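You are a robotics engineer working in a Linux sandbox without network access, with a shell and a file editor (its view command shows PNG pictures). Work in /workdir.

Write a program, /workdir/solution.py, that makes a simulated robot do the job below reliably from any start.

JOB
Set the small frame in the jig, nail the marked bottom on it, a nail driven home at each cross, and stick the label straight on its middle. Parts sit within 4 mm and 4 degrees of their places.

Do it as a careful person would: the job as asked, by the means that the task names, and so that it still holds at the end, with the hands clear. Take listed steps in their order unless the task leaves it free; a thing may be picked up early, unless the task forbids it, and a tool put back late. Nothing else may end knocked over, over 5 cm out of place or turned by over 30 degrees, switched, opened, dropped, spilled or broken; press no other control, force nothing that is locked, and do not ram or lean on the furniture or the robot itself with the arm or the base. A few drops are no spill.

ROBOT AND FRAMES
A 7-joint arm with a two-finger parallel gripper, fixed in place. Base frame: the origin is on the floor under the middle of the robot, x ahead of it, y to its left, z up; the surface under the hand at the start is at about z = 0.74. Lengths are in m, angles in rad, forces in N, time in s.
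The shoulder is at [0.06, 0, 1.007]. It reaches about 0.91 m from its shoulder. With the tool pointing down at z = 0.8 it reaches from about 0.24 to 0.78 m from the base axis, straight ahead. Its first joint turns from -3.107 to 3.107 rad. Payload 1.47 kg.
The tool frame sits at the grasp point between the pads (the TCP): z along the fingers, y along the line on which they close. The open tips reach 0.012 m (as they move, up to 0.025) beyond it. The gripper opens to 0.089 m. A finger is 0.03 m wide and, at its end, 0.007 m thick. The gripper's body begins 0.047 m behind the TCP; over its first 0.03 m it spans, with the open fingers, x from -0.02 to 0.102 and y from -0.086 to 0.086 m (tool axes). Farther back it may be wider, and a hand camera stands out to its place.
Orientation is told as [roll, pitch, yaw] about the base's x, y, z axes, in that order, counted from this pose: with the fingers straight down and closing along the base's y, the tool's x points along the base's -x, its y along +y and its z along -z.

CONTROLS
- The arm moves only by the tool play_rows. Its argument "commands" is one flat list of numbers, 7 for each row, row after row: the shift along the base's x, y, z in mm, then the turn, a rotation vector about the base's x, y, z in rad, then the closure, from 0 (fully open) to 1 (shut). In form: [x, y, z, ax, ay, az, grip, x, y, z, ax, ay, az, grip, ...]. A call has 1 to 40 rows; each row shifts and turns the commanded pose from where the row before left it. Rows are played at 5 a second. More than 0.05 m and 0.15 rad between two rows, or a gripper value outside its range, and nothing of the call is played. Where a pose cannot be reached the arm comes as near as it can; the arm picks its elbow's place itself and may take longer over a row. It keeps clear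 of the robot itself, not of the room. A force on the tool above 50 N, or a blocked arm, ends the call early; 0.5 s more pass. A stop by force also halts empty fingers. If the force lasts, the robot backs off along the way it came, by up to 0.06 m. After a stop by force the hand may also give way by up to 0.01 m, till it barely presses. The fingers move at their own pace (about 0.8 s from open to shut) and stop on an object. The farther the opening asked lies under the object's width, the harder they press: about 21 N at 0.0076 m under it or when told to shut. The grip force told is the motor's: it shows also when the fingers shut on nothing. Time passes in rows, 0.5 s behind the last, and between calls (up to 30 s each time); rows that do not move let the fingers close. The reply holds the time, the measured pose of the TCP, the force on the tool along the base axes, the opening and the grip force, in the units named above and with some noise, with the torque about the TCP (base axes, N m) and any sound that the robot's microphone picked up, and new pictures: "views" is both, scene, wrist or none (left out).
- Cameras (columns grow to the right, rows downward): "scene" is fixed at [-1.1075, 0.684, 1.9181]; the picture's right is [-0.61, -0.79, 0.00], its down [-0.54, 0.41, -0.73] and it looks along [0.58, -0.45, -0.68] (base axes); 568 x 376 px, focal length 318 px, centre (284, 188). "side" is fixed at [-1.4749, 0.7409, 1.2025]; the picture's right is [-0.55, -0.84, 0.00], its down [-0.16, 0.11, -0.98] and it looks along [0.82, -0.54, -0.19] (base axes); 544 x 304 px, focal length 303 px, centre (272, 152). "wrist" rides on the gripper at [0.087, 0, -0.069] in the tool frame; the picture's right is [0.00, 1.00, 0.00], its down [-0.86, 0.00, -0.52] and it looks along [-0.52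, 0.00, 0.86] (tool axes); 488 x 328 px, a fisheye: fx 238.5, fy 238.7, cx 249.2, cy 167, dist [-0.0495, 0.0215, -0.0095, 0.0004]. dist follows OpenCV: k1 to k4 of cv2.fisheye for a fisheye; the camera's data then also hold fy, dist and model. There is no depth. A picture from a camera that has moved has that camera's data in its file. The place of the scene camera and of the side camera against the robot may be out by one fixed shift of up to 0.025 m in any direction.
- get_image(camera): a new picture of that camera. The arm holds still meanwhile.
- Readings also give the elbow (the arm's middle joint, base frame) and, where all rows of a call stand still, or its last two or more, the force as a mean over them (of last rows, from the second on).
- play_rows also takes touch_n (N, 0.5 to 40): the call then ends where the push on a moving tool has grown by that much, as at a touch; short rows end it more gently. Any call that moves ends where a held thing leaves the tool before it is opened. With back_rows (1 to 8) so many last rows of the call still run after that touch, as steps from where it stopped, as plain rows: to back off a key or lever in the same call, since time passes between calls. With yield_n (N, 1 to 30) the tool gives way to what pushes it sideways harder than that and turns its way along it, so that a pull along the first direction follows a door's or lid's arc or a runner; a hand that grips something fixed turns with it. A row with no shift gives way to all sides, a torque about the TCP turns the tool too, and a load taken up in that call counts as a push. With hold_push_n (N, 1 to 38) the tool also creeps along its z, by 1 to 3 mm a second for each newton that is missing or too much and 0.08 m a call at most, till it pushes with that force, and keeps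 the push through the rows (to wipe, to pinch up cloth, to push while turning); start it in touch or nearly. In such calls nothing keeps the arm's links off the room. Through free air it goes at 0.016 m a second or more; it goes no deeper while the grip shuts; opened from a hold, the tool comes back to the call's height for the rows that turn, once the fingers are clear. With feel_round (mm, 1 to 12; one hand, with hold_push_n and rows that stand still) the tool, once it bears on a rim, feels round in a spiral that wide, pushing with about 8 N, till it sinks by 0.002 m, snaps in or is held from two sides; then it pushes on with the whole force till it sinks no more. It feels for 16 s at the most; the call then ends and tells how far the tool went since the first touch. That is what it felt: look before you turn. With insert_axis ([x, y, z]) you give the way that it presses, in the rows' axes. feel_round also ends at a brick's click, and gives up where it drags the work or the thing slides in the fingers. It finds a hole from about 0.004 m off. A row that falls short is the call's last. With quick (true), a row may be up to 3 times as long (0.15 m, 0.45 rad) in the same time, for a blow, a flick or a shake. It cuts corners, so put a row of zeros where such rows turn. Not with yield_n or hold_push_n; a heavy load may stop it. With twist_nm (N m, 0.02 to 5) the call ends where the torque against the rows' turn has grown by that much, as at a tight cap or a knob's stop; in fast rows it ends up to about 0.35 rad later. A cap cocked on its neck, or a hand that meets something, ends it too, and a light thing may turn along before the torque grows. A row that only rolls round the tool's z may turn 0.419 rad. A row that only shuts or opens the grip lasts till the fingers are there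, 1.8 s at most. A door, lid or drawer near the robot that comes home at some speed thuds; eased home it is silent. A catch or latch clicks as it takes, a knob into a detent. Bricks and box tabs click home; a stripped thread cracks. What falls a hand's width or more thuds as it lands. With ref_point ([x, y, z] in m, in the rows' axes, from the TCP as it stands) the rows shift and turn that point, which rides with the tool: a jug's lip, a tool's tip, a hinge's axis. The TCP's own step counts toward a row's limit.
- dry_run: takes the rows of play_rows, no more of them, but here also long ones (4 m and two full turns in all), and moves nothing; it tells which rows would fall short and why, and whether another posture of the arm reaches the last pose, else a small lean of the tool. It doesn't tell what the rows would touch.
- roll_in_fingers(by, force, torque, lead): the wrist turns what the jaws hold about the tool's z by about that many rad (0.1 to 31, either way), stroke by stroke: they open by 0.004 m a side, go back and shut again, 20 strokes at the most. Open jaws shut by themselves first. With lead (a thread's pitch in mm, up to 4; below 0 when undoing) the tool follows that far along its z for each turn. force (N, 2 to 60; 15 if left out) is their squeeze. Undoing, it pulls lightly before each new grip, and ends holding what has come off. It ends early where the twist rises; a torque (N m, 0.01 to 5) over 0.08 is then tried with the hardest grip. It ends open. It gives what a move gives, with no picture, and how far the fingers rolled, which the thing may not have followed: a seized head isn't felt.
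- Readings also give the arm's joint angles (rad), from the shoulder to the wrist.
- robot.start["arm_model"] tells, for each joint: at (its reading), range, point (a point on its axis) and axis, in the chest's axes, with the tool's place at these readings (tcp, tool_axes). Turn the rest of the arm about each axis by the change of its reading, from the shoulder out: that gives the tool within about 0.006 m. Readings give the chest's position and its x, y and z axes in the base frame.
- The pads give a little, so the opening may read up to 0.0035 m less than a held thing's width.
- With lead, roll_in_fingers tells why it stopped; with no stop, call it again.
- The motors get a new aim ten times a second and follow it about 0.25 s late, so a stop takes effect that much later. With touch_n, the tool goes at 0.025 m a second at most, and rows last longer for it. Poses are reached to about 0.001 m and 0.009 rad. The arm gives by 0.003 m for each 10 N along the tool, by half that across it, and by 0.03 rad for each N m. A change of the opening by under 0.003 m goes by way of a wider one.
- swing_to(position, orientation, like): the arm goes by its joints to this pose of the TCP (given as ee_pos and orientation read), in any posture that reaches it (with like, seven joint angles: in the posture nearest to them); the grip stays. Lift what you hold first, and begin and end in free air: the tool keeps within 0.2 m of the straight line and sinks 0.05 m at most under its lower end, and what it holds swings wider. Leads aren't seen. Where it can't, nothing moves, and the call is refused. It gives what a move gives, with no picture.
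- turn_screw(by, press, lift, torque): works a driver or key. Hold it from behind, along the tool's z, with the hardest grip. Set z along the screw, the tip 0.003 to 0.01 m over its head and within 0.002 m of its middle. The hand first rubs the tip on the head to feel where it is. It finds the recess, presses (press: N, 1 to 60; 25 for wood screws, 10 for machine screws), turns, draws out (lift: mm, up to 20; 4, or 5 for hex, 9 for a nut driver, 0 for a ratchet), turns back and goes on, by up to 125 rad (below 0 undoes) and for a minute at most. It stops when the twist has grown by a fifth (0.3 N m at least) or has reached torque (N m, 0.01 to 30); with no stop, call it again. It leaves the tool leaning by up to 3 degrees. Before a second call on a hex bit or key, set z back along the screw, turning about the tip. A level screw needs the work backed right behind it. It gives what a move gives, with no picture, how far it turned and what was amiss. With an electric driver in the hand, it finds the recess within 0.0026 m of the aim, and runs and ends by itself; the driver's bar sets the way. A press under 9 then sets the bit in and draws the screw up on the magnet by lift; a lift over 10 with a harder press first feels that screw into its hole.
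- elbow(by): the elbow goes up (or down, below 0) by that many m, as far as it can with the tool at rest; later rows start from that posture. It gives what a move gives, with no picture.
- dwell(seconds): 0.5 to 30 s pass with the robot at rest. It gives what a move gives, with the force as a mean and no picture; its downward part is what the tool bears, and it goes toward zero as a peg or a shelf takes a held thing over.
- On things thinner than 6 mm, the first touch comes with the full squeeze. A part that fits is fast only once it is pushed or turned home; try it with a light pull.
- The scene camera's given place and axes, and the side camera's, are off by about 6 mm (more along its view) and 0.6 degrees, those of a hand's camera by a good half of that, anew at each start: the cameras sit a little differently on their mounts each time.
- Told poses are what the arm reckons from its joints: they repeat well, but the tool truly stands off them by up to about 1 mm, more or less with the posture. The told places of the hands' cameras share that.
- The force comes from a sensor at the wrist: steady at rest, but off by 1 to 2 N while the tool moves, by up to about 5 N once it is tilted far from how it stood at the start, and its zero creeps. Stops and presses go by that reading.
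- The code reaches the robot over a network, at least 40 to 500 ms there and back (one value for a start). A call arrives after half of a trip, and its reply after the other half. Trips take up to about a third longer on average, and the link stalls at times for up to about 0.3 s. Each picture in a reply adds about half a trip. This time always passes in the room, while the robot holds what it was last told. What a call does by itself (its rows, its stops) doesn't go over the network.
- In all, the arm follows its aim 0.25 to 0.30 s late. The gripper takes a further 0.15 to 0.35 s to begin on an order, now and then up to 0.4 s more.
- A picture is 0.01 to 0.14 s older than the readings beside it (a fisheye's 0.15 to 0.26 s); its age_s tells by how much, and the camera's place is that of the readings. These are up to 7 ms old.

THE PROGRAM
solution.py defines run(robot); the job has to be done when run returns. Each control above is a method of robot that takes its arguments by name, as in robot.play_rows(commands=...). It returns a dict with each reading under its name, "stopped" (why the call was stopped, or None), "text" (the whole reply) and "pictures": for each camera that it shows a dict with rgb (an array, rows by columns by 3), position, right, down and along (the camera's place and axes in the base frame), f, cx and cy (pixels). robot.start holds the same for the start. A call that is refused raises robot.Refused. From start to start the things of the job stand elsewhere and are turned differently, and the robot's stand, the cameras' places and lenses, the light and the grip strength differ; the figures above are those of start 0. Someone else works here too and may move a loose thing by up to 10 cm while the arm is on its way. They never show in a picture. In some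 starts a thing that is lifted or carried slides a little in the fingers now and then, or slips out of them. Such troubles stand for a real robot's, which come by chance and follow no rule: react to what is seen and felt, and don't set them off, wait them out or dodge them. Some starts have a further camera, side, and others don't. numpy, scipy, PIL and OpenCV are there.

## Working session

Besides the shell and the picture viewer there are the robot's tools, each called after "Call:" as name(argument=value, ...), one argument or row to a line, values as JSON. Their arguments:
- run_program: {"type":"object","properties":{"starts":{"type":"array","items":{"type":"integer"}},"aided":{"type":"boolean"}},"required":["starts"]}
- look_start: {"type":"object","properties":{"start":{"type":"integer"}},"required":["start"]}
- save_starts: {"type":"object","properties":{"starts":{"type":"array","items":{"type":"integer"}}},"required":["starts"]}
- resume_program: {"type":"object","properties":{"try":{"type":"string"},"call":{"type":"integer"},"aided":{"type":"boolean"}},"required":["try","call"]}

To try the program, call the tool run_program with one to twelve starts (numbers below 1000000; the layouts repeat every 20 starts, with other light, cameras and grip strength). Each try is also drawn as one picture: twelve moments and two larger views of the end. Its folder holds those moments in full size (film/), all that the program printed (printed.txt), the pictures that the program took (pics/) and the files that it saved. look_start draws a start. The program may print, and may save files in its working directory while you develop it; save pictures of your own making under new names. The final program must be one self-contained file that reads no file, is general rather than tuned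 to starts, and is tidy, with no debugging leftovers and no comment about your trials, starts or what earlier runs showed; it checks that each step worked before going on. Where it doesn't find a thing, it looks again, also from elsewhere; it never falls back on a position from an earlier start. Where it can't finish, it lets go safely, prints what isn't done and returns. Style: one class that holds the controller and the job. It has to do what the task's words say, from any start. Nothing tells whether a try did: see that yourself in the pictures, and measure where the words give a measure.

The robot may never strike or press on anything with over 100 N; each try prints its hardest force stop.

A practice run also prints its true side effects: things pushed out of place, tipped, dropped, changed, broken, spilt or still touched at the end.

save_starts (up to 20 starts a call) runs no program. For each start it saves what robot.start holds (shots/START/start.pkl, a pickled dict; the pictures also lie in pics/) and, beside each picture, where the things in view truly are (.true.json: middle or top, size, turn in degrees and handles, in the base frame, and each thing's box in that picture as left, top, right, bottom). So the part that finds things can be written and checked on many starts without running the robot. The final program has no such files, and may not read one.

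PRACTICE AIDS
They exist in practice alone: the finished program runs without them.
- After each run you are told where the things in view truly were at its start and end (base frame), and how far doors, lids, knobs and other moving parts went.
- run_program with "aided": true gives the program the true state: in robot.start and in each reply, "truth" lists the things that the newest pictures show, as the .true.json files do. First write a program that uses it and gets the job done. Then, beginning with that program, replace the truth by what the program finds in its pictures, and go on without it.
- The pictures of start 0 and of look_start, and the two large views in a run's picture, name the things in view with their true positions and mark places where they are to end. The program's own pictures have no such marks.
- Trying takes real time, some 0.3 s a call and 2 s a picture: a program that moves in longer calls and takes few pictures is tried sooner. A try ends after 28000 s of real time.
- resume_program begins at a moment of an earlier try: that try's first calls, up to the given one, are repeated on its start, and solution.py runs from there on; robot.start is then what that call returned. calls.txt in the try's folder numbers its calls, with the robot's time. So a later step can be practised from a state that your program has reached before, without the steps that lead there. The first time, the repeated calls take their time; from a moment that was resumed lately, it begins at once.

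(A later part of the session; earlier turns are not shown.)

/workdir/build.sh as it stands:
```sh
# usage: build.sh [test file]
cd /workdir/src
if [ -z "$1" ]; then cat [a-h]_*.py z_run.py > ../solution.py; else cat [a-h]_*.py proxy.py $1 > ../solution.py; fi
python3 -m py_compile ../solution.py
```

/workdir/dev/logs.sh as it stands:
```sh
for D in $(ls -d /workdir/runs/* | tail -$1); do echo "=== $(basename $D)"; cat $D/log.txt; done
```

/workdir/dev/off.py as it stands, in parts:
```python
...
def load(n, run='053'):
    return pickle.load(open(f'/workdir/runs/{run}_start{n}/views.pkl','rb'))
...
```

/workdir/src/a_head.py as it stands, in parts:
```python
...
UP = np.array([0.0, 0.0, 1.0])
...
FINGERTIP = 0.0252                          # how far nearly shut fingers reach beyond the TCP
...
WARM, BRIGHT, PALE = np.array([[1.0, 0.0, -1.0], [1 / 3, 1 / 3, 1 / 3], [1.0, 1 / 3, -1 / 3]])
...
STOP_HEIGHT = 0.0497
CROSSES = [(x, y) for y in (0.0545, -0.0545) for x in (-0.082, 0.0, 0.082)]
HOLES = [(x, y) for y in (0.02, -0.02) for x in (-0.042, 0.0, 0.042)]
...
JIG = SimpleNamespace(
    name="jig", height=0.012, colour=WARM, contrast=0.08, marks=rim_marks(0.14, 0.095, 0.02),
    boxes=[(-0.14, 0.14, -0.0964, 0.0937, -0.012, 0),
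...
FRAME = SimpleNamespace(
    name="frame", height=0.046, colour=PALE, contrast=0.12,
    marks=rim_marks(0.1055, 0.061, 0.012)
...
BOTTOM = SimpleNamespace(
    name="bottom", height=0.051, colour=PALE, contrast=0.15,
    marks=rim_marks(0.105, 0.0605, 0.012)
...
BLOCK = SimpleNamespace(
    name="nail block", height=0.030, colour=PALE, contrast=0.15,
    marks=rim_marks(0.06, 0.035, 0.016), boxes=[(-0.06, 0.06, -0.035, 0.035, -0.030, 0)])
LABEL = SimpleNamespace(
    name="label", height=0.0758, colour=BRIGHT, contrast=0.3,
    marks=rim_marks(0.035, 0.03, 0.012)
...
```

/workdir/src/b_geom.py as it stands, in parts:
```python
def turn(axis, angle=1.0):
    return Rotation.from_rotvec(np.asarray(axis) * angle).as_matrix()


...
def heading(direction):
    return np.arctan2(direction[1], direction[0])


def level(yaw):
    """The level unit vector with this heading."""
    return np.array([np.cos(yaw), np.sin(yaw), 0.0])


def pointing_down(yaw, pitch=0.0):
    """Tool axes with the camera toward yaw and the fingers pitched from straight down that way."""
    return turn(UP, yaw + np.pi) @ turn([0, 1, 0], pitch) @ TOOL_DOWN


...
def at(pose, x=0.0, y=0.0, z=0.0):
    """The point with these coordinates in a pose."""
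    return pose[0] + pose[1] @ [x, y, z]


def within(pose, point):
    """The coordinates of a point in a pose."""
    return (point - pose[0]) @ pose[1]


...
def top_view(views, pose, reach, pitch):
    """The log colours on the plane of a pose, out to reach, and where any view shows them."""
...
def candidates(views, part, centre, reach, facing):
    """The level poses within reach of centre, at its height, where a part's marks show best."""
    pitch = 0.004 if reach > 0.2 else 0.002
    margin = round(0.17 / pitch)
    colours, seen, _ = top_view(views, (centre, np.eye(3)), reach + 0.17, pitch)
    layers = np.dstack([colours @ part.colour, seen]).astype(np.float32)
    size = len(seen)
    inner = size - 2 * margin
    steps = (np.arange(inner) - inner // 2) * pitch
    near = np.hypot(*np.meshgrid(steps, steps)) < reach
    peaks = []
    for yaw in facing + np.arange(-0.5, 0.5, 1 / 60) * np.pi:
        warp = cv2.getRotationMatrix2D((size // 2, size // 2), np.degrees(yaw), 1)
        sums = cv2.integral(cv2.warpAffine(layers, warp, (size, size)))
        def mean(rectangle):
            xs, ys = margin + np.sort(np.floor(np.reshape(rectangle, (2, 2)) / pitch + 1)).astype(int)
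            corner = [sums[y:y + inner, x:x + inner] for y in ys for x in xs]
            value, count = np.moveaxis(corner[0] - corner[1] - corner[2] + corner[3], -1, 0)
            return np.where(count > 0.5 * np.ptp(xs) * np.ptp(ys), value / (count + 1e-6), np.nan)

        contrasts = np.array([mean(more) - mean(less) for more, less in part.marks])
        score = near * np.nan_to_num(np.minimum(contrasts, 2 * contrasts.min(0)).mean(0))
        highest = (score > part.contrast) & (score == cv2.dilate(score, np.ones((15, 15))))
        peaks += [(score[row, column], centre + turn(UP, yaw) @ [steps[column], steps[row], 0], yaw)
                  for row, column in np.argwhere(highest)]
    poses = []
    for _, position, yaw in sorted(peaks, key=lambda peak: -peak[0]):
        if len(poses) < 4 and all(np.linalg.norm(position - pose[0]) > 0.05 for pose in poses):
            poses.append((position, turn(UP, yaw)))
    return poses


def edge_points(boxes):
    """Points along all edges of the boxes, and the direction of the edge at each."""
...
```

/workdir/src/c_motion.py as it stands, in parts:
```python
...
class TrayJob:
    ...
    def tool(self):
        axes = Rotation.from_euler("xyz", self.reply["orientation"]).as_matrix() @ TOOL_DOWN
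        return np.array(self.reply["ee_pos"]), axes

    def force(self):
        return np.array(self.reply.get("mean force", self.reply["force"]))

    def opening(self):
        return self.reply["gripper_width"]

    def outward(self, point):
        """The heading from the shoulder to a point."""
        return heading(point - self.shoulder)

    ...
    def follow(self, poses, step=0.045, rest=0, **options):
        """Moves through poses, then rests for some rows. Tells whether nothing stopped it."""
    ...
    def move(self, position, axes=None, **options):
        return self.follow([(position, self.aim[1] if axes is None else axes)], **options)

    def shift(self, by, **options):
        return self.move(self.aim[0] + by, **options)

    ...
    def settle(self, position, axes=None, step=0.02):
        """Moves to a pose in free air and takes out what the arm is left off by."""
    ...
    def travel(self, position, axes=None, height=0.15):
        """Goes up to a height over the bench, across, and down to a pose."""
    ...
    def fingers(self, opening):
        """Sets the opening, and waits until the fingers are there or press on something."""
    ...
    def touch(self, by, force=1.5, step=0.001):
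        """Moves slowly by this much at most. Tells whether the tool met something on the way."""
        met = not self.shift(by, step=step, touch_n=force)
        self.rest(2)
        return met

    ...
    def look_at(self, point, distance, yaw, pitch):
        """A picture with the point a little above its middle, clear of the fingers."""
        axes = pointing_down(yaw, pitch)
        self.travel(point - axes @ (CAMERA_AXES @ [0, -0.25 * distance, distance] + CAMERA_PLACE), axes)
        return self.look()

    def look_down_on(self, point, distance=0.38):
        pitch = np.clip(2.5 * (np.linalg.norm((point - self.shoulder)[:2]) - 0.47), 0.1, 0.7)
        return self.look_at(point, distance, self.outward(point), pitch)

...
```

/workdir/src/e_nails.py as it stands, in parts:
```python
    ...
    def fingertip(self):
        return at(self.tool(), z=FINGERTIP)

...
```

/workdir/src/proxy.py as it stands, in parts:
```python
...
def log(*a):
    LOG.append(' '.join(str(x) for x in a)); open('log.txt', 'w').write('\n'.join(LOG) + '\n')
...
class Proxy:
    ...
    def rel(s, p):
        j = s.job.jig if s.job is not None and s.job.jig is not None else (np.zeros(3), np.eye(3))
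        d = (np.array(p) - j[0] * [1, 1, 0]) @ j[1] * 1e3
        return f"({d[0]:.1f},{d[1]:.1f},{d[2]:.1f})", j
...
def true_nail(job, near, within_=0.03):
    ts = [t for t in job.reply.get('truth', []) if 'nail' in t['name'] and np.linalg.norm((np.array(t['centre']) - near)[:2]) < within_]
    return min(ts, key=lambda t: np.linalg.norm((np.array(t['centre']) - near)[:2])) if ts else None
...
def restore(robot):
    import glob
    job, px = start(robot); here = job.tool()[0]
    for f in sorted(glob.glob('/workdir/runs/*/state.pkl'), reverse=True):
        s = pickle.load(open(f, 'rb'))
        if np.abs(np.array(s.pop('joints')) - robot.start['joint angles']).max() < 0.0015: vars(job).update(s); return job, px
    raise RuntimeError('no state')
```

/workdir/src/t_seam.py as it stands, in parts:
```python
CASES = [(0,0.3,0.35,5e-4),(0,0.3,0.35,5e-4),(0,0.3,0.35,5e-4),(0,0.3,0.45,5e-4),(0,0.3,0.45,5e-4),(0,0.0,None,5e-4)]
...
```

```bash
cd /workdir && bash dev/logs.sh 1 | grep RES
```

```text
RES th0 pit0.3 hr0.35: slid0.2 15.2:9.6 15.2:10.5 16.1:10.6 17.2:10.8 BIT H3.5,0.5 t2 [0.802, 0.829] g17
RES     test 9.6,-3.1: 1.0>-4.1,9.5 1.0>-4.3,8.9 2.5>-3.1,7.9 3.5>-2.9,8.2 4.5>-3.0,7.9 t3 [0.804, 0.83]
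RES th0 pit0.3 hr0.35: slid0.7 15.2:9.5 15.6:10.2 15.9:10.4 16.0:10.8 17.4:10.3 BIT H3.5,-0.9 t2 [0.802, 0.829] g17
RES     test 9.4,-3.2: 0.2>-4.8,10.2 0.7>-5.3,9.8 0.8>-6.8,10.0 3.5>-3.9,8.8 4.2>-2.8,7.5 t1 [0.804, 0.83]
RES th0 pit0.3 hr0.35: slid0.8 16.0:10.6 16.4:10.8 BIT H3.6,-0.4 t3 [0.802, 0.829] g17
RES     test 10.7,-3.5: 0.1>-3.9,9.4 0.8>-4.6,9.5 0.9>-4.7,9.3 1.8>-6.9,10.4 4.2>-3.1,7.7 t3 [0.804, 0.83]
RES th0 pit0.3 hr0.45: slid-0.0 14.7:9.6 15.5:10.6 15.8:10.9 17.6:10.3 BIT H3.5,-0.7 t2 [0.802, 0.829] g17
RES     test 8.0,-2.3: 0.3>-3.0,8.5 1.8>-2.8,8.3 2.4>-2.9,8.3 3.7>-3.0,8.3 4.1>-3.1,8.3 t3 [0.804, 0.83]
RES th0 pit0.3 hr0.45: lost
RES th0 pit0.0 hrNone: slid0.0 14.7:4.3 14.8:5.7 14.9:7.2 15.0:8.2 15.3:8.4 15.5:8.3 16.3:8.2 17.0:8.5 18.2:8.4 19.0:8.7 19.1:8.4 20.2:8.4 21.6:8.1 22.1:8.1 H0.1,0.2 t3 [0.804, 0.83] g17
RES     test 7.1,1.0: 0.2>-0.1,7.6 0.8>-1.3,7.9 1.7>-3.0,8.4 2.9>-2.6,7.0 3.7>-2.5,7.0 t3 [0.804, 0.83]
```

```bash
cd /workdir && grep -B4 "left the" runs/07[1-8]*/log.txt | cut -c1-200; grep -l "left the" runs/*/log.txt runs/*/printed.txt 2>/dev/null; python3 - <<'E'
import glob
for d in sorted(glob.glob('/workdir/runs/*/log.txt')):
    s=open(d).read()
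    n=s.count('left the')
    if n: print(d,n)
E
```

```text
runs/076_start260/log.txt-4  t204 T(206.5,-5.6,800.8) F(-0.1,0.1,-0.2) w12.1 g0
runs/076_start260/log.txt-5  t205 T(206.5,-5.5,801.0) F(-0.2,0.1,0.0) w3.1 g17
runs/076_start260/log.txt-6  t206 T(206.5,-5.5,801.0) F(-0.2,0.5,0.1) w3.1 g17
runs/076_start260/log.txt-7  t208 T(206.9,-5.0,815.9) F(-0.1,-0.1,0.0) w3.1 g17
runs/076_start260/log.txt:8  t210 T(41.3,28.7,852.2) F(-2.7,-1.6,-1.2) w0.0 g16 q[ 1.16  0.55 -0.07  1.64 -0.28  1.07  2.02] stopped in row 7: the held thing left the tool; the commanded pose is now t
--
runs/078_start260/log.txt-134  t377 T(248.8,-44.4,800.6) F(-0.6,-0.1,-0.3) w12.1 g0
runs/078_start260/log.txt-135  t378 T(248.8,-44.4,800.7) F(-0.5,-0.2,-0.2) w3.1 g17
runs/078_start260/log.txt-136  t379 T(248.8,-44.4,800.7) F(-0.5,-0.2,-0.2) w3.1 g17
runs/078_start260/log.txt-137  t380 T(248.8,-44.7,816.4) F(-0.5,0.1,-0.4) w3.1 g17
runs/078_start260/log.txt:138  t382 T(78.8,-51.2,852.8) F(-5.2,-2.3,0.3) w0.0 g16 q[ 1.05  0.27  0.01  2.04 -0.36  0.94  2.07] stopped in row 7: the held thing left the tool; the commanded pose is now
runs/056_start260/log.txt
runs/059_start260/log.txt
runs/060_start260/log.txt
runs/067_start260/log.txt
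runs/069_start260/log.txt
runs/070_start11/log.txt
runs/076_start260/log.txt
runs/078_start260/log.txt
runs/011_start0/printed.txt
runs/014_start0/printed.txt
runs/015_start0/printed.txt
runs/016_start0/printed.txt
/workdir/runs/056_start260/log.txt 1
/workdir/runs/059_start260/log.txt 3
/workdir/runs/060_start260/log.txt 4
/workdir/runs/067_start260/log.txt 1
/workdir/runs/069_start260/log.txt 2
/workdir/runs/070_start11/log.txt 1
/workdir/runs/076_start260/log.txt 1
/workdir/runs/078_start260/log.txt 1
```

```bash
cd /workdir && cat > src/t_drop.py <<'E'
def run(robot):
    job, px = restore(robot); B = job.bottom; u, v = job.jig[1][:, 0], job.jig[1][:, 1]
    blk = (at(job.jig, 0.2453, -0.025, 0.018), job.jig[1]); data = dict(jig=job.jig, bottom=B, bench=job.bench, block=blk)
    def sweep():
        return [job.look_at(at(job.jig, x, y, z), 0.25, heading(v), 0.2) for x, y, z in ((0.29, -0.03, 0), (0.17, -0.03, 0.0), (0, -0.02, 0.04))]
    job.fingers(0); data['before'] = sweep()
    R = pointing_down(heading(u)) @ turn([0, 1, 0], 0.3); z0 = R.T @ -UP; tip0 = np.array([np.sign(z0[0]) * 0.011, 0, FINGERTIP]) + 0.0123 * z0
    for (hx, hy), (x, y, z) in zip(HOLES, ((0.0, 0.0, 0.062), (0.16, -0.02, 0.02), (0.24, 0.04, 0.02), (0.23, -0.09, 0.02), (0.12, -0.07, 0.03), (0.245, -0.025, 0.025))):
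        job.fingers(0.012); P = at(blk, hx, hy, -0.009) - R @ tip0
        job.travel(P + UP * 0.025, R, height=0.11); job.settle(P); job.fingers(0)
        job.shift(UP * 0.015, step=0.005)
        job.travel(at(job.jig, x, y, z + 0.01) - R @ tip0, R, height=0.115); job.fingers(0.012)
    job.shift(0.08 * UP); job.fingers(0); data['after'] = sweep(); nails = {}
    for x in (0.29, 0.17, 0):
        job.look_down_on(at(job.jig, x, -0.02, 0), 0.25)
        for t in robot.get_image(camera='wrist')['truth']:
            if 'nail' in t['name']: nails[tuple(np.round(t['centre'], 2))] = t
    data['close'] = []
    for t in nails.values():
        c = np.array(t['centre']); log('RES', px.rel(c)[0], t['yaw'], t['tilt'])
        data['close'].append((t, [job.look_at(c, 0.17, job.outward(c) + s, 0.3) for s in (-0.8, 0.8)]))
    pickle.dump(data, open('drop.pkl', 'wb'))
E
bash build.sh t_drop.py
```

```text
(no output)
```

Call:
resume_program(
  try="070_start260",
  call=121,
  aided=true,
)

```text
start 260: the program ran to its end; ended at 319 s after 94 calls; force stops 0; side effects: none; picture: runs/079_start260/film.png
truly, at the start (base frame, m): small frame middle [0.034, 0.636, 0.763], turned -62.0 degrees; marked bottom middle [0.154, 0.748, 0.788], turned -45.0 degrees; paper label middle [0.655, 0.373, 0.816], turned -27.0 degrees; peen hammer middle [0.436, 0.17, 0.788], turned -45.0 degrees
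truly, at the end (base frame, m): small frame middle [0.324, 0.494, 0.775], turned -45.0 degrees; marked bottom middle [0.324, 0.494, 0.801], turned -45.0 degrees; wire nail middle [0.411, 0.261, 0.741], turned -55.0 degrees; wire nail middle [0.346, 0.366, 0.753], turned -111.0 degrees; wire nail middle [0.486, 0.291, 0.771], turned 20.0 degrees; wire nail middle [0.409, 0.365, 0.741], turned -78.0 degrees; wire nail middle [0.53, 0.363, 0.741], turned -39.0 degrees; paper label middle [0.655, 0.373, 0.816], turned -27.0 degrees; peen hammer middle [0.436, 0.17, 0.788], turned -45.0 degrees; label feeder middle [0.679, 0.42, 0.777], turned -27.0 degrees
```

Call:
resume_program(
  try="070_start12",
  call=128,
  aided=true,
)

```text
start 12: the program ran to its end; ended at 365 s after 98 calls; force stops 0; side effects: none; picture: runs/080_start12/film.png
truly, at the start (base frame, m): small frame middle [0.187, 0.601, 0.763], turned 165.0 degrees; marked bottom middle [0.296, 0.748, 0.788], turned -45.0 degrees; paper label middle [0.751, 0.422, 0.816], turned -72.0 degrees
truly, at the end (base frame, m): small frame middle [0.466, 0.494, 0.775], turned 135.0 degrees; marked bottom middle [0.465, 0.494, 0.801], turned -45.0 degrees; wire nail middle [0.558, 0.28, 0.741], turned 18.0 degrees; wire nail middle [0.527, 0.341, 0.741], turned 121.0 degrees; wire nail middle [0.617, 0.29, 0.771], turned -17.0 degrees; wire nail middle [0.569, 0.379, 0.741], turned -21.0 degrees; wire nail middle [0.675, 0.357, 0.741], turned -67.0 degrees; paper label middle [0.751, 0.422, 0.816], turned -72.0 degrees; peen hammer middle [0.577, 0.17, 0.788], turned -45.0 degrees; label feeder middle [0.801, 0.438, 0.777], turned -72.0 degrees
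```

Call:
resume_program(
  try="070_start5",
  call=123,
  aided=true,
)

```text
start 5: the program ran to its end; ended at 397 s after 98 calls; force stops 0; side effects: none; picture: runs/081_start5/film.png
truly, at the start (base frame, m): small frame middle [0.042, 0.583, 0.763], turned 126.0 degrees; marked bottom middle [0.19, 0.713, 0.788], turned -45.0 degrees; paper label middle [0.673, 0.287, 0.816], turned -31.0 degrees; peen hammer middle [0.471, 0.134, 0.788], turned -45.0 degrees
truly, at the end (base frame, m): small frame middle [0.36, 0.459, 0.775], turned 135.0 degrees; marked bottom middle [0.36, 0.458, 0.801], turned -45.0 degrees; wire nail middle [0.451, 0.221, 0.741], turned -32.0 degrees; wire nail middle [0.385, 0.313, 0.753], turned -42.0 degrees; wire nail middle [0.5, 0.268, 0.771], turned -90.0 degrees; wire nail middle [0.465, 0.344, 0.741], turned -30.0 degrees; wire nail middle [0.569, 0.324, 0.741], turned -60.0 degrees; paper label middle [0.673, 0.287, 0.816], turned -31.0 degrees; peen hammer middle [0.471, 0.134, 0.788], turned -45.0 degrees; label feeder middle [0.7, 0.332, 0.777], turned -31.0 degrees; leaflet middle [0.568, 0.667, 0.873], turned -46.0 degrees
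```

Call:
resume_program(
  try="070_start11",
  call=152,
  aided=true,
)

```text
start 11: the program ran to its end; ended at 396 s after 94 calls; force stops 0; side effects: none; picture: runs/082_start11/film.png
truly, at the start (base frame, m): small frame middle [0.352, 0.428, 0.763], turned 68.0 degrees; marked bottom middle [0.538, 0.42, 0.788], turned -90.0 degrees; paper label middle [0.599, -0.175, 0.816], turned -117.0 degrees; peen hammer middle [0.328, -0.188, 0.788], turned -90.0 degrees; label feeder middle [0.646, -0.199, 0.777], turned -117.0 degrees
truly, at the end (base frame, m): small frame middle [0.479, 0.121, 0.775], turned 90.0 degrees; marked bottom middle [0.479, 0.121, 0.801], turned -90.0 degrees; wire nail middle [0.406, 0.006, 0.753], turned 176.0 degrees; wire nail middle [0.441, -0.13, 0.771], turned -68.0 degrees; wire nail middle [0.478, 0.073, 0.805], turned -15.0 degrees; wire nail middle [0.47, -0.033, 0.741], turned -62.0 degrees; wire nail middle [0.53, -0.118, 0.741], turned -83.0 degrees; paper label middle [0.599, -0.175, 0.816], turned -117.0 degrees; peen hammer middle [0.328, -0.188, 0.788], turned -90.0 degrees; label feeder middle [0.646, -0.199, 0.777], turned -117.0 degrees; leaflet middle [0.741, 0.219, 0.873], turned -85.0 degrees
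```

```bash
cd /workdir && bash dev/logs.sh 4 | grep "RES\|===\|stopped" | cut -c1-220
```

```text
=== 079_start260
RES (-6.0,-13.0,805.0) -71.0 88
RES (238.8,53.1,741.0) -39.0 88
=== 080_start12
RES (-5.0,11.7,805.0) -18.0 88
RES (251.7,-36.9,771.0) -17.0 88
RES (245.3,51.5,741.0) -67.0 88
=== 081_start5
RES (-4.5,-12.6,805.0) -65.0 88
RES (234.5,-35.1,771.0) -90.0 88
RES (243.7,53.3,741.0) -60.0 88
=== 082_start11
16  t286 T(3.2,-0.3,863.8) F(-0.4,-1.1,0.3) w0.0 g23 q[-0.54  0.2   0.96  2.21 -0.51  1.02  2.31] stopped in row 9: the held thing left the tool; the commanded pose is now the measured one
RES (47.0,-0.0,805.0) -15.0 88
RES (238.0,52.2,741.0) -83.0 88
```

```bash
cd /workdir && cat > dev/drop.py <<'E'
import sys,pickle,glob,numpy as np,cv2
exec(open('/workdir/src/a_head.py').read()+open('/workdir/src/b_geom.py').read())
def rgb(v): return np.clip(np.exp(v.image)-12,0,255).astype(np.uint8)[...,::-1]
D=[pickle.load(open(f,'rb')) for f in sorted(glob.glob('/workdir/runs/*/drop.pkl'))]
E
python3 - <<'E'
exec(open('/workdir/dev/drop.py').read())
M=np.vstack([np.hstack([rgb(v) for v in d['after']]) for d in D]); cv2.imwrite('/tmp/a.png',M)
rows=[]
for d in D:
    r=[]
    for t,vs in d['close']:
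        for v in vs:
            c,_,_=top_view([v],(np.array(t['centre']),d['jig'][1]),0.025,0.00025); r.append(np.clip(np.exp(c)-12,0,255).astype(np.uint8)[...,::-1])
    r+= [r[0]*0]*(6-len(r)); rows.append(np.hstack(r))
cv2.imwrite('/tmp/b.png',np.vstack(rows))
E
```

```text
(no output)
```

View /tmp/a.png

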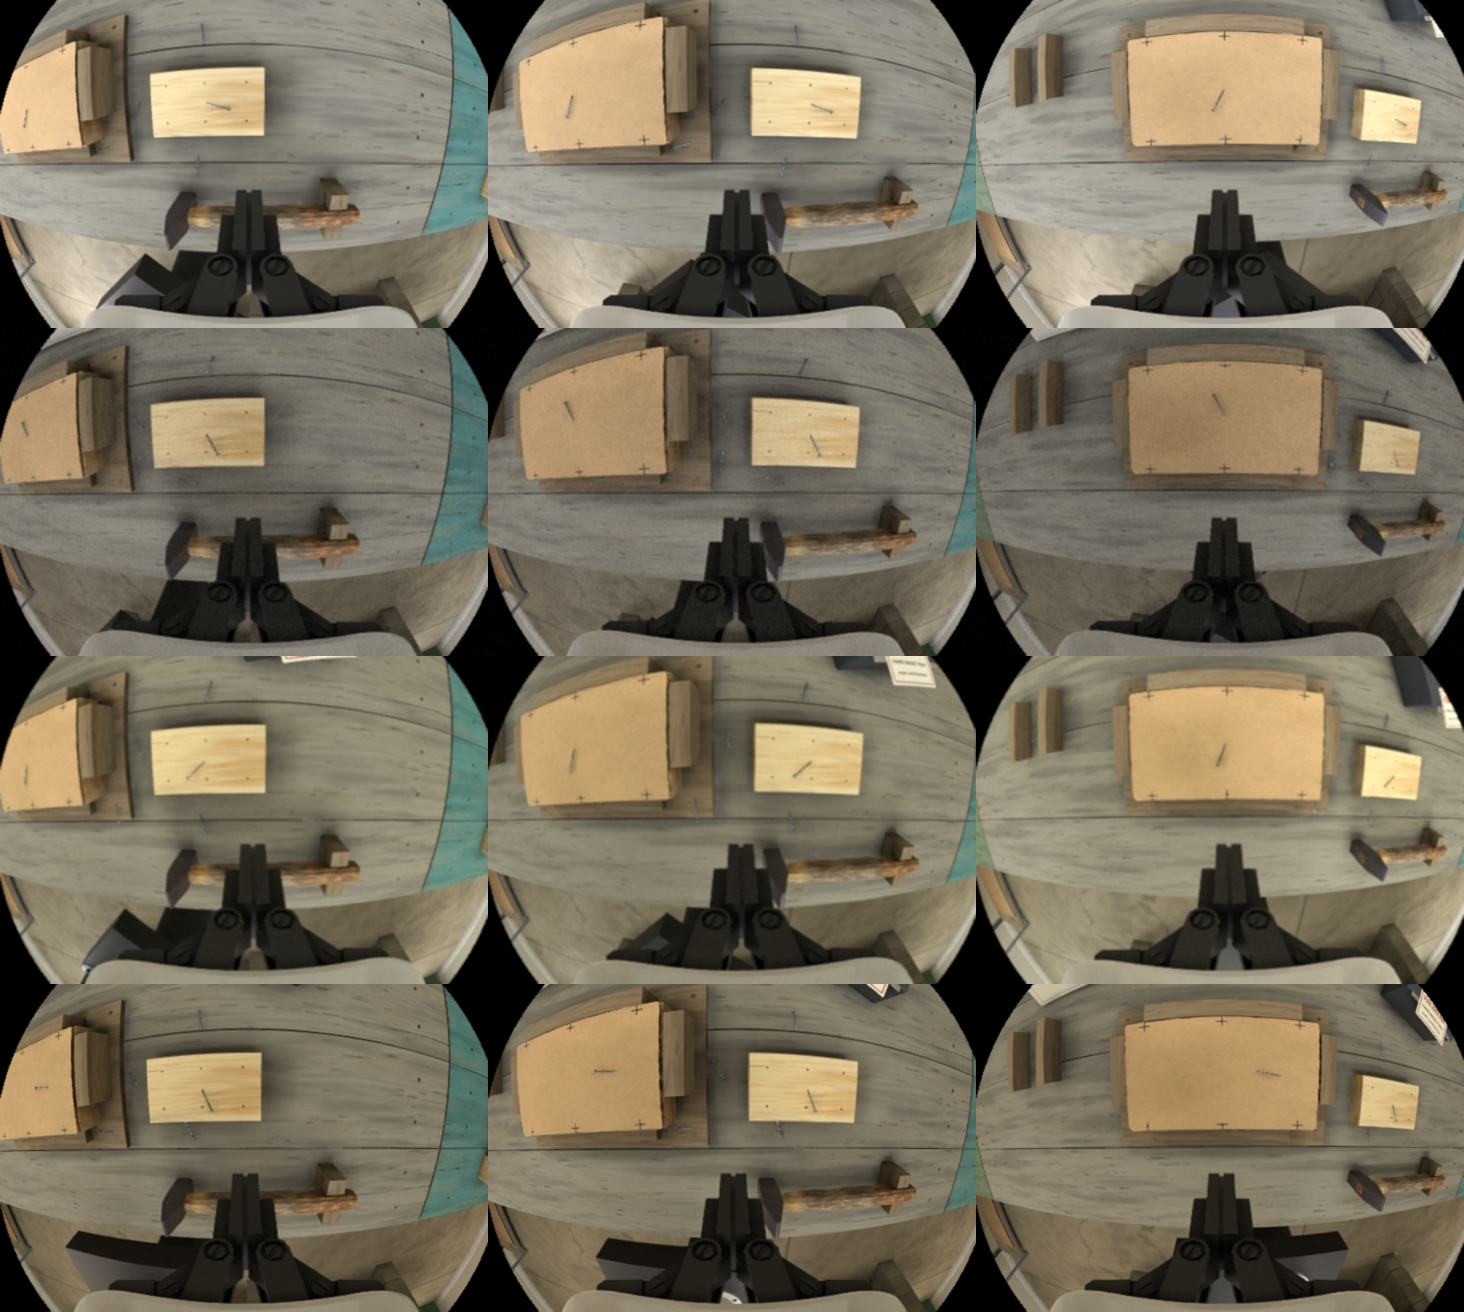

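View /tmp/b.png

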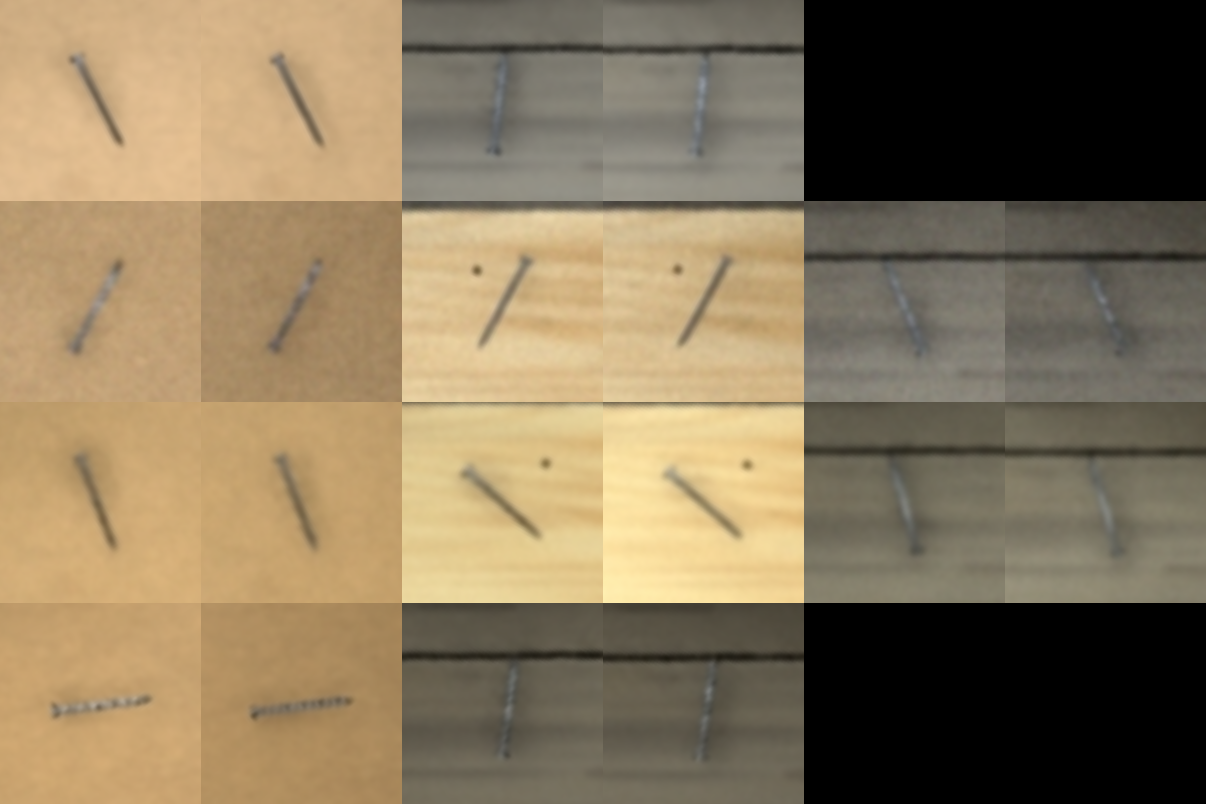

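```bash
cd /workdir && python3 - <<'E'
exec(open('/workdir/dev/drop.py').read())
rows=[]
for d in D:
    pose=(at(d['jig'],0.2,-0.02,-0.011),d['jig'][1])
    a,_,_=top_view(d['after'][:2],pose,0.12,0.0006); b,_,_=top_view(d['before'][:2],pose,0.12,0.0006)
    w=a@WARM; w=cv2.medianBlur(np.clip(w*200+100,0,255).astype(np.uint8),15).astype(np.float32)-(w*200+100)
    df=a-b; df-=cv2.GaussianBlur(df,(0,0),8)
    g=lambda x:np.dstack([np.clip(x,0,255).astype(np.uint8)]*3)
    rows.append(np.hstack([np.clip(np.exp(a)-12,0,255).astype(np.uint8)[...,::-1],g(w*10+60),np.clip(128+df*700,0,255).astype(np.uint8)[...,::-1]])[::-1])
cv2.imwrite('/tmp/a.png',np.vstack(rows))
E
```

```text
(no output)
```

View /tmp/a.png

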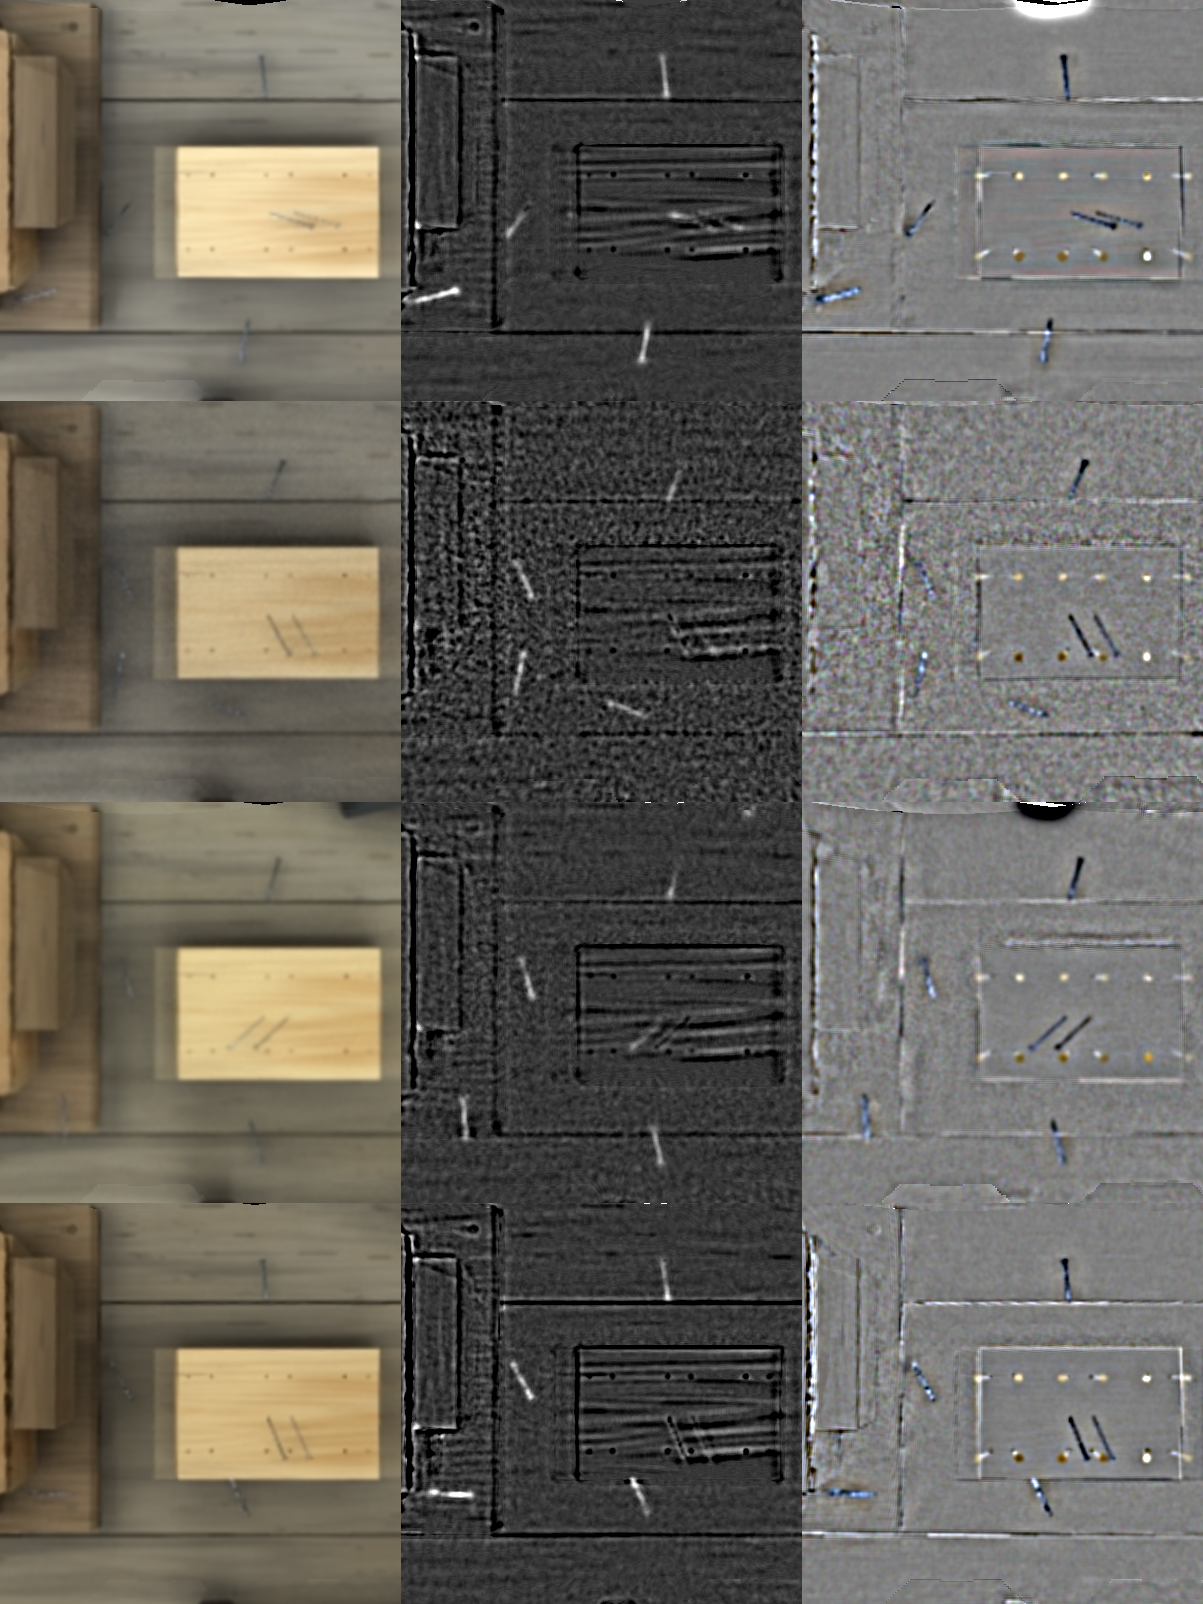

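```bash
cd /workdir && python3 - <<'E'
s=open('src/b_geom.py').read()
s=s.replace("""    pitch = 0.004 if reach > 0.2 else 0.002
    margin = round(0.17 / pitch)
    colours, seen, _ = top_view(views, (centre, np.eye(3)), reach + 0.17, pitch)
""","""    pitch = part.pitch * (2 if reach > 0.2 else 1)
    margin = round(np.abs(part.marks).max() / pitch) + 4
    colours, seen, _ = top_view(views, (centre, np.eye(3)), reach + margin * pitch, pitch)
""")
s=s.replace("""    poses = []
    for _, position, yaw in sorted(peaks, key=lambda peak: -peak[0]):
        if len(poses) < 4 and all(np.linalg.norm(position - pose[0]) > 0.05 for pose in poses):
            poses.append((position, turn(UP, yaw)))
    return poses
""","""    poses = []
    for _, position, yaw in sorted(peaks, key=lambda peak: -peak[0]):
        if len(poses) < 4 and all(np.linalg.norm(position - pose[0]) > 25 * part.pitch for pose in poses):
            poses.append((position, turn(UP, yaw)))
            SCORES.append(_)
    return poses
SCORES = []
""")
open('src/b_geom.py','w').write(s)
s=open('src/a_head.py').read()
s=s.replace("height=0.012, colour","pitch=0.002, height=0.012, colour").replace("height=0.046, colour","pitch=0.002, height=0.046, colour").replace("height=0.051, colour","pitch=0.002, height=0.051, colour").replace("height=0.030, colour","pitch=0.002, height=0.030, colour").replace("height=0.0758, colour","pitch=0.002, height=0.0758, colour")
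s+='''NAIL_MARKS = ([((x, x + 0.007, -0.00075, 0.00075), (x, x + 0.007, 0.002 * s, 0.004 * s))
               for x in (-0.0105, -0.0035, 0.0035) for s in (1, -1)]
              + [((0.004 * s, 0.012 * s, -0.00075, 0.00075), (0.014 * s, 0.02 * s, -0.00075, 0.00075))
                 for s in (1, -1)])
NAIL_ON_PALE = SimpleNamespace(pitch=0.0005, colour=-PALE, contrast=0.06, marks=NAIL_MARKS)
NAIL_ON_DARK = SimpleNamespace(pitch=0.0005, colour=-WARM, contrast=0.015, marks=NAIL_MARKS)
'''
open('src/a_head.py','w').write(s)
E
python3 - <<'E'
exec(open('/workdir/dev/drop.py').read())
import time
for d in D:
    J=d['jig']; print('---')
    for name,c,r,part,vs in (('board',(0,0,0.0532),0.12,NAIL_ON_PALE,[2]),('block',(0.245,-0.025,0.0192),0.07,NAIL_ON_PALE,[0,1]),('plate',(0,0,0.0012),0.17,NAIL_ON_DARK,[1,2]),('bench',(0.23,-0.02,-0.0108),0.15,NAIL_ON_DARK,[0,1])):
        t=time.time(); SCORES.clear(); ps=candidates([d['after'][k] for k in vs],part,at(J,*c),r,0)
        print(name,f'{time.time()-t:.1f}s',[(tuple(np.round(within(J,p[0])[:2]*1e3).astype(int).tolist()),round(float(s),3)) for p,s in zip(ps,SCORES)])
    for t,vs in d['close']:
        c=np.array(t['centre']); part=NAIL_ON_PALE if c[2]>0.76 else NAIL_ON_DARK; SCORES.clear()
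        ps=candidates(vs,part,c,0.015,0); p=ps[0]
        pose=p; col,_,pts=top_view(vs,pose,0.018,0.00025); a=col@part.colour; a-=np.median(a); n=len(a)//2
        prof=lambda y0,y1:np.round(np.r_[a[n+y0:n+y1+1],a[n-y1:n-y0+1]].mean(0)[::6]/a[n,n-30:n+30].mean()*10).astype(int)
        print('close',np.round((p[0]-c)*1e3,1),round((np.degrees(heading(p[1][:,0]))-t['yaw'])%180-90),np.round(SCORES,3)); print('   ',prof(0,1)); print('   ',prof(6,9))
E
```

```text
---
board 1.6s [((40, -78), 0.347), ((57, -78), 0.326), ((-7, -14), 0.302), ((77, -78), 0.256)]
block 0.5s [((239, 35), 0.304), ((221, 35), 0.29), ((259, -29), 0.275), ((209, 35), 0.274)]
plate 3.8s [((104, -74), 0.137), ((87, -17), 0.033), ((149, -35), 0.03), ((-10, -21), 0.028)]
bench 2.6s [((101, -77), 0.127), ((226, -107), 0.085), ((238, 54), 0.067), ((148, -36), 0.049)]
close [-0.6  0.3  0. ] -1 [0.451]
    [ 1  1  1  2  6  8  9  9 10 10 10 10 10 10 10 10  9  9  9  9  6  2  0  0
  0]
    [0 0 1 1 4 3 3 3 3 2 2 2 2 2 2 2 1 1 1 1 1 0 0 0 0]
close [0.2 1.1 0. ] 0 [0.139]
    [-1 -1 -1 -1  4  8 10 10 11 10 10 10 10 10 10 10  9  9  9  8  7  3  1  1
  1]
    [-1 -1 -1 -1  1  2  2  3  3  3  2  2  2  3  3  2  3  3  3  3  3  2  1  1
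  1]
---
board 1.5s [((-51, -78), 0.283), ((1, -78), 0.279), ((-12, -78), 0.278), ((-36, -78), 0.271)]
block 0.5s [((253, -38), 0.304), ((231, 35), 0.264), ((210, 35), 0.258), ((285, 13), 0.228)]
plate 4.1s [((155, -7), 0.082), ((152, -60), 0.075), ((-6, 12), 0.065), ((87, -21), 0.036)]
bench 2.9s [((151, -62), 0.081), ((154, -7), 0.074), ((215, -84), 0.061), ((244, 50), 0.045)]
close [0.1 2.1 0. ] 0 [0.274]
    [ 0  1  1  5 10 10 10  8  7  9 10 10 10  9 11 12 12 12 12 14 10  2  1  0
  0]
    [0 0 1 2 3 4 4 3 3 4 4 3 3 3 3 4 4 4 4 6 5 1 0 0 0]
close [ 0.2 -1.1  0. ] -1 [0.408]
    [ 0  0  1  1  5 10 10 10 10 10 10 10 10 10 10 10  9  9  8  8  6  2 -1 -1
 -1]
    [ 0  0  1  1  3  4  2  2  2  2  2  2  1  1  1  2  2  1  1  1  1  0 -1 -1
 -1]
close [0.8 0.8 0. ] -2 [0.12]
    [-2  0 -1  1  4  6  8  9 11 10  9 10 10  9 10 10 10 10  9  8  7  3  1  0
  0]
    [-1 -1 -3 -1  2  2  2  3  3  3  2  3  3  3  3  3  3  4  4  4  3  2  1  1
  1]
---
board 1.6s [((-5, -13), 0.265), ((4, -78), 0.202), ((-78, -78), 0.173), ((-105, 38), 0.159)]
block 0.5s [((275, 14), 0.252), ((234, -36), 0.236), ((279, 35), 0.216), ((214, 14), 0.206)]
plate 3.6s [((120, -89), 0.102), ((156, -5), 0.067), ((88, 21), 0.03), ((87, -16), 0.03)]
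bench 2.6s [((118, -93), 0.069), ((234, -107), 0.066), ((155, -5), 0.064), ((225, -42), 0.036)]
close [-1.3  0.5  0. ] -1 [0.358]
    [ 0  1  1  2  6 10  9 10 10  9  9 10 10 11 10 10 10  9  9 10  7  3  0  0
  0]
    [1 1 1 2 4 5 4 4 4 4 4 3 3 3 3 2 2 2 2 2 1 1 0 0 0]
close [0. 0. 0.] -3 [0.385]
    [ 0  0  0  1  6  8  9 10 10 10 10 10  9 10 10  9 10 10  9  8  6  1  0  0
  0]
    [0 0 0 1 4 4 3 3 3 3 3 3 2 2 2 2 2 2 2 2 1 0 0 0 0]
close [0.6 0.9 0. ] 0 [0.122 0.016]
    [-1 -1 -2  0  5  8  9 10 10 10 10 10 10 10 10 10  9  8  7  7  6  2  0  0
  0]
    [-1 -1 -2 -1  2  2  3  3  4  3  3  3  3  3  3  3  3  3  3  3  2  1  0  0
  0]
---
board 1.5s [((104, 35), 0.456), ((104, 15), 0.426), ((104, 1), 0.413), ((105, -19), 0.343)]
block 0.5s [((280, 35), 0.349), ((251, -38), 0.341), ((237, 35), 0.336), ((209, 35), 0.324)]
plate 3.4s [((112, -71), 0.13), ((153, -7), 0.091), ((-92, 69), 0.059), ((50, 0), 0.054)]
bench 2.4s [((109, -74), 0.13), ((153, -7), 0.083), ((222, -73), 0.08), ((239, 52), 0.064)]
close [0.7 0.9 0. ] 6 [0.298]
    [ 0  0  1  5 10 11  8  9 10 11  8 11 10  8 11  9 11 10 11 13  4  0  0 -1
 -1]
    [0 1 1 1 3 3 3 3 3 3 3 3 4 4 4 4 4 4 4 5 2 0 0 0 0]
close [ 2.2 -1.2  0. ] 2 [0.135]
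    [-1 -1 -2  0  7  9 10 10 11 11 10  9 10 10  9  9  8  8  9  9  5  1  1  1
  0]
    [-1 -1 -2 -1  3  2  3  3  3  3  2  1  2  2  2  2  3  3  3  3  2  1  1  0
  0]
```

```bash
cd /workdir && python3 - <<'E'
s=open('src/a_head.py').read()
s=s.replace("((0.004 * s, 0.012 * s, -0.00075, 0.00075), (0.014 * s, 0.02 * s, -0.00075, 0.00075))","((0.004 * s, 0.012 * s, -0.002, 0.002), (0.014 * s, 0.02 * s, -0.002, 0.002))")
open('src/a_head.py','w').write(s)
E
cat > src/t_rec0.py <<'E'
def run(robot):
    job, px = restore(robot); B = job.bottom; u, v = job.jig[1][:, 0], job.jig[1][:, 1]; out = []
    blk = (at(job.jig, 0.2453, -0.025, 0.018), job.jig[1])
    R0 = pointing_down(heading(u)) @ turn([0, 1, 0], 0.3); z0 = R0.T @ -UP; tip0 = np.array([np.sign(z0[0]) * 0.011, 0, FINGERTIP]) + 0.0123 * z0
    def state(tag, pic=True):
        job.follow([], rest=2, **({'views': 'wrist'} if pic else {})); t = true_nail(job, job.fingertip(), 0.04); F = job.force()
        out.append(f"RES   {tag} w{job.opening()*1e3:.1f} g{job.reply['finger_force']:.0f} F{F@u:.1f},{F@v:.1f},{F[2]:.1f} " + (f"in-hand{np.round(within(job.tool(), np.array(t['centre']))*1e3,1)} t{t['tilt']} {t['foot_top_z']} at{px.rel(t['centre'])[0]}" if t else 'none'))
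        log(out[-1])
    for (hx, hy), (x, y), case in zip(HOLES, CROSSES, CASES):
        log('RES case', case); back, = case
        job.fingers(0.012); P = at(blk, hx, hy, -0.009) - R0 @ tip0
        job.travel(P + UP * 0.025, R0, height=0.11); job.settle(P); job.fingers(0)
        job.shift(UP * 0.015, step=0.005)
        job.travel(at(job.jig, 0, 0, 0.06) - R0 @ tip0, R0, height=0.115); job.fingers(0.012); job.shift(0.05 * UP); job.fingers(0)
        c = at(job.jig, 0, 0, 0.0532)
        views = [job.look_at(c, 0.17, job.outward(c) + s, 0.3) for s in (-0.8, 0.8)]
        ps = candidates(views, NAIL_ON_PALE, c, 0.035, 0)
        if not ps: log('RES not found'); continue
        nail = ps[0]; col, _, _ = top_view(views, nail, 0.015, 0.00025); a = col @ NAIL_ON_PALE.colour; n = len(a) // 2
        rim = np.r_[a[n - 9:n - 5], a[n + 6:n + 10]].mean(0); side = np.sign(rim[-20:-10].mean() - rim[10:20].mean())
        yaw = heading(side * nail[1][:, 0]); head = at(nail, side * 0.0122)
        R = pointing_down(yaw); job.fingers(0.011)
        P = head + 0.010 * level(yaw) + (FINGERTIP - 0.0012) * UP
        job.travel(P + 0.03 * UP, pointing_down(job.outward(c)), height=0.12); job.move(P + 0.02 * UP, R); job.settle(P + 0.006 * UP); job.touch(-0.01 * UP); job.shift(back * UP); state('down')
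        job.fingers(0); state('shut'); job.shift(0.02 * UP, step=0.003); state('lifted')
        if job.opening() < 0.002: job.shift(0.03 * UP); continue
        H = np.array([-0.010, 0, FINGERTIP - 0.002])
        job.move(job.aim[0] + 0.02 * UP, pointing_down(job.outward(c)))
        R = pointing_down(heading(u)) @ turn([0, 1, 0], 0.7)
        W = at(job.jig, 0.1265, 0.01, STOP_HEIGHT)
        job.travel(W + 0.026 * u + 0.009 * UP - R @ H, R, height=0.12); state('before wall')
        job.move(W + 0.010 * u + 0.012 * UP - R @ H, R, step=0.002); state('half')
        job.move(W + 0.001 * u + 0.012 * UP - R0 @ H, R0, step=0.002); state('pivoted')
        job.shift(0.004 * u); job.shift(0.03 * UP)
        C = at(B, x, y); C[2] = 0.804; tip1 = H + 0.025 * z0
        job.travel(C + 0.008 * UP - R0 @ tip1, R0, height=0.12); job.settle(C + 0.006 * UP - R0 @ tip1); state('over'); job.zero = job.force()
        job.touch(-0.012 * UP); state('touch'); s = 'RES  '
        for k in range(22):
            F = job.force() - job.zero; d = C - at(job.tool(), *tip1); d[2] = 0
            job.shift(0.6 * d - UP * 0.0012 - level(job.outward(C)) * 0.0004 * (F[2] < 7), rest=2); F = job.force() - job.zero; t = true_nail(job, C)
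            s += f" {(at(job.tool(), *tip1) - C)[2]*-1e3:.1f}:{F[2]:.1f},{F@u:.1f}" + (f"t{t['tilt']}" if t else '')
            if F[2] > 12.5 or job.opening() < 0.002: break
        log(s); state('end'); job.aim = job.tool(); job.fingers(0.012); job.shift(0.04 * UP)
E
( echo "CASES = [(0.0007,),(0.0,),(0.0012,)]"; cat src/t_rec0.py ) > src/t_rec.py; bash build.sh t_rec.py
```

```text
(no output)
```

Call:
resume_program(
  try="070_start5",
  call=123,
  aided=true,
)

```text
start 5: the program ran to its end; ended at 447 s after 118 calls; force stops 0; side effects: none; picture: runs/083_start5/film.png
truly, at the start (base frame, m): small frame middle [0.042, 0.583, 0.763], turned 126.0 degrees; marked bottom middle [0.19, 0.713, 0.788], turned -45.0 degrees; paper label middle [0.673, 0.287, 0.816], turned -31.0 degrees; peen hammer middle [0.471, 0.134, 0.788], turned -45.0 degrees
truly, at the end (base frame, m): small frame middle [0.36, 0.459, 0.775], turned 135.0 degrees; marked bottom middle [0.36, 0.459, 0.801], turned -45.0 degrees; paper label middle [0.673, 0.287, 0.816], turned -31.0 degrees; leaflet middle [0.568, 0.667, 0.873], turned -46.0 degrees; peen hammer middle [0.471, 0.134, 0.788], turned -45.0 degrees; label feeder middle [0.7, 0.332, 0.777], turned -31.0 degrees
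```

```bash
cd /workdir && bash dev/logs.sh 1 | grep "RES\|===" | cut -c1-420
```

```text
=== 083_start5
RES case (0.0007,)
RES   down w10.6 g0 F0.0,-0.2,0.1 in-hand[-23.3   0.7  25.3] t88 [0.802, 0.808] at(11.7,6.5,805.0)
RES   shut w0.0 g20 F0.3,0.3,2.8 none
RES   lifted w0.0 g20 F0.1,-0.1,-0.1 none
RES case (0.0,)
RES   down w10.6 g0 F0.0,-0.1,0.3 in-hand[-23.   -0.3  24.2] t88 [0.802, 0.808] at(-5.9,-11.2,805.0)
RES   shut w3.0 g21 F0.1,-0.1,0.2 in-hand[-23.   -0.3  23.1] t88 [0.803, 0.809] at(-5.9,-11.2,806.0)
RES   lifted w3.0 g21 F0.1,0.1,0.1 in-hand[-22.7   0.2  23.5] t88 [0.823, 0.829] at(-6.6,-11.9,826.0)
RES   before wall w3.0 g21 F0.0,0.2,0.1 in-hand[-22.6   0.2  23.6] t48 [0.791, 0.812] at(142.6,8.7,802.0)
RES   half w0.0 g19 F0.1,0.1,0.3 none
RES   pivoted w0.0 g20 F0.0,-0.1,0.3 none
RES   over w0.0 g20 F-0.2,0.2,0.1 none
RES   touch w0.0 g19 F0.0,0.2,-0.0 none
RES   6.7:-0.1,0.3
RES   end w0.0 g20 F0.1,0.2,0.0 none
RES case (0.0012,)
RES   down w10.6 g0 F0.0,0.3,-0.2 in-hand[-22.   -1.6  25.3] t88 [0.803, 0.808] at(12.4,-4.1,805.0)
RES   shut w0.0 g19 F0.0,0.2,-0.1 none
RES   lifted w0.0 g20 F0.2,0.4,-0.3 none
```

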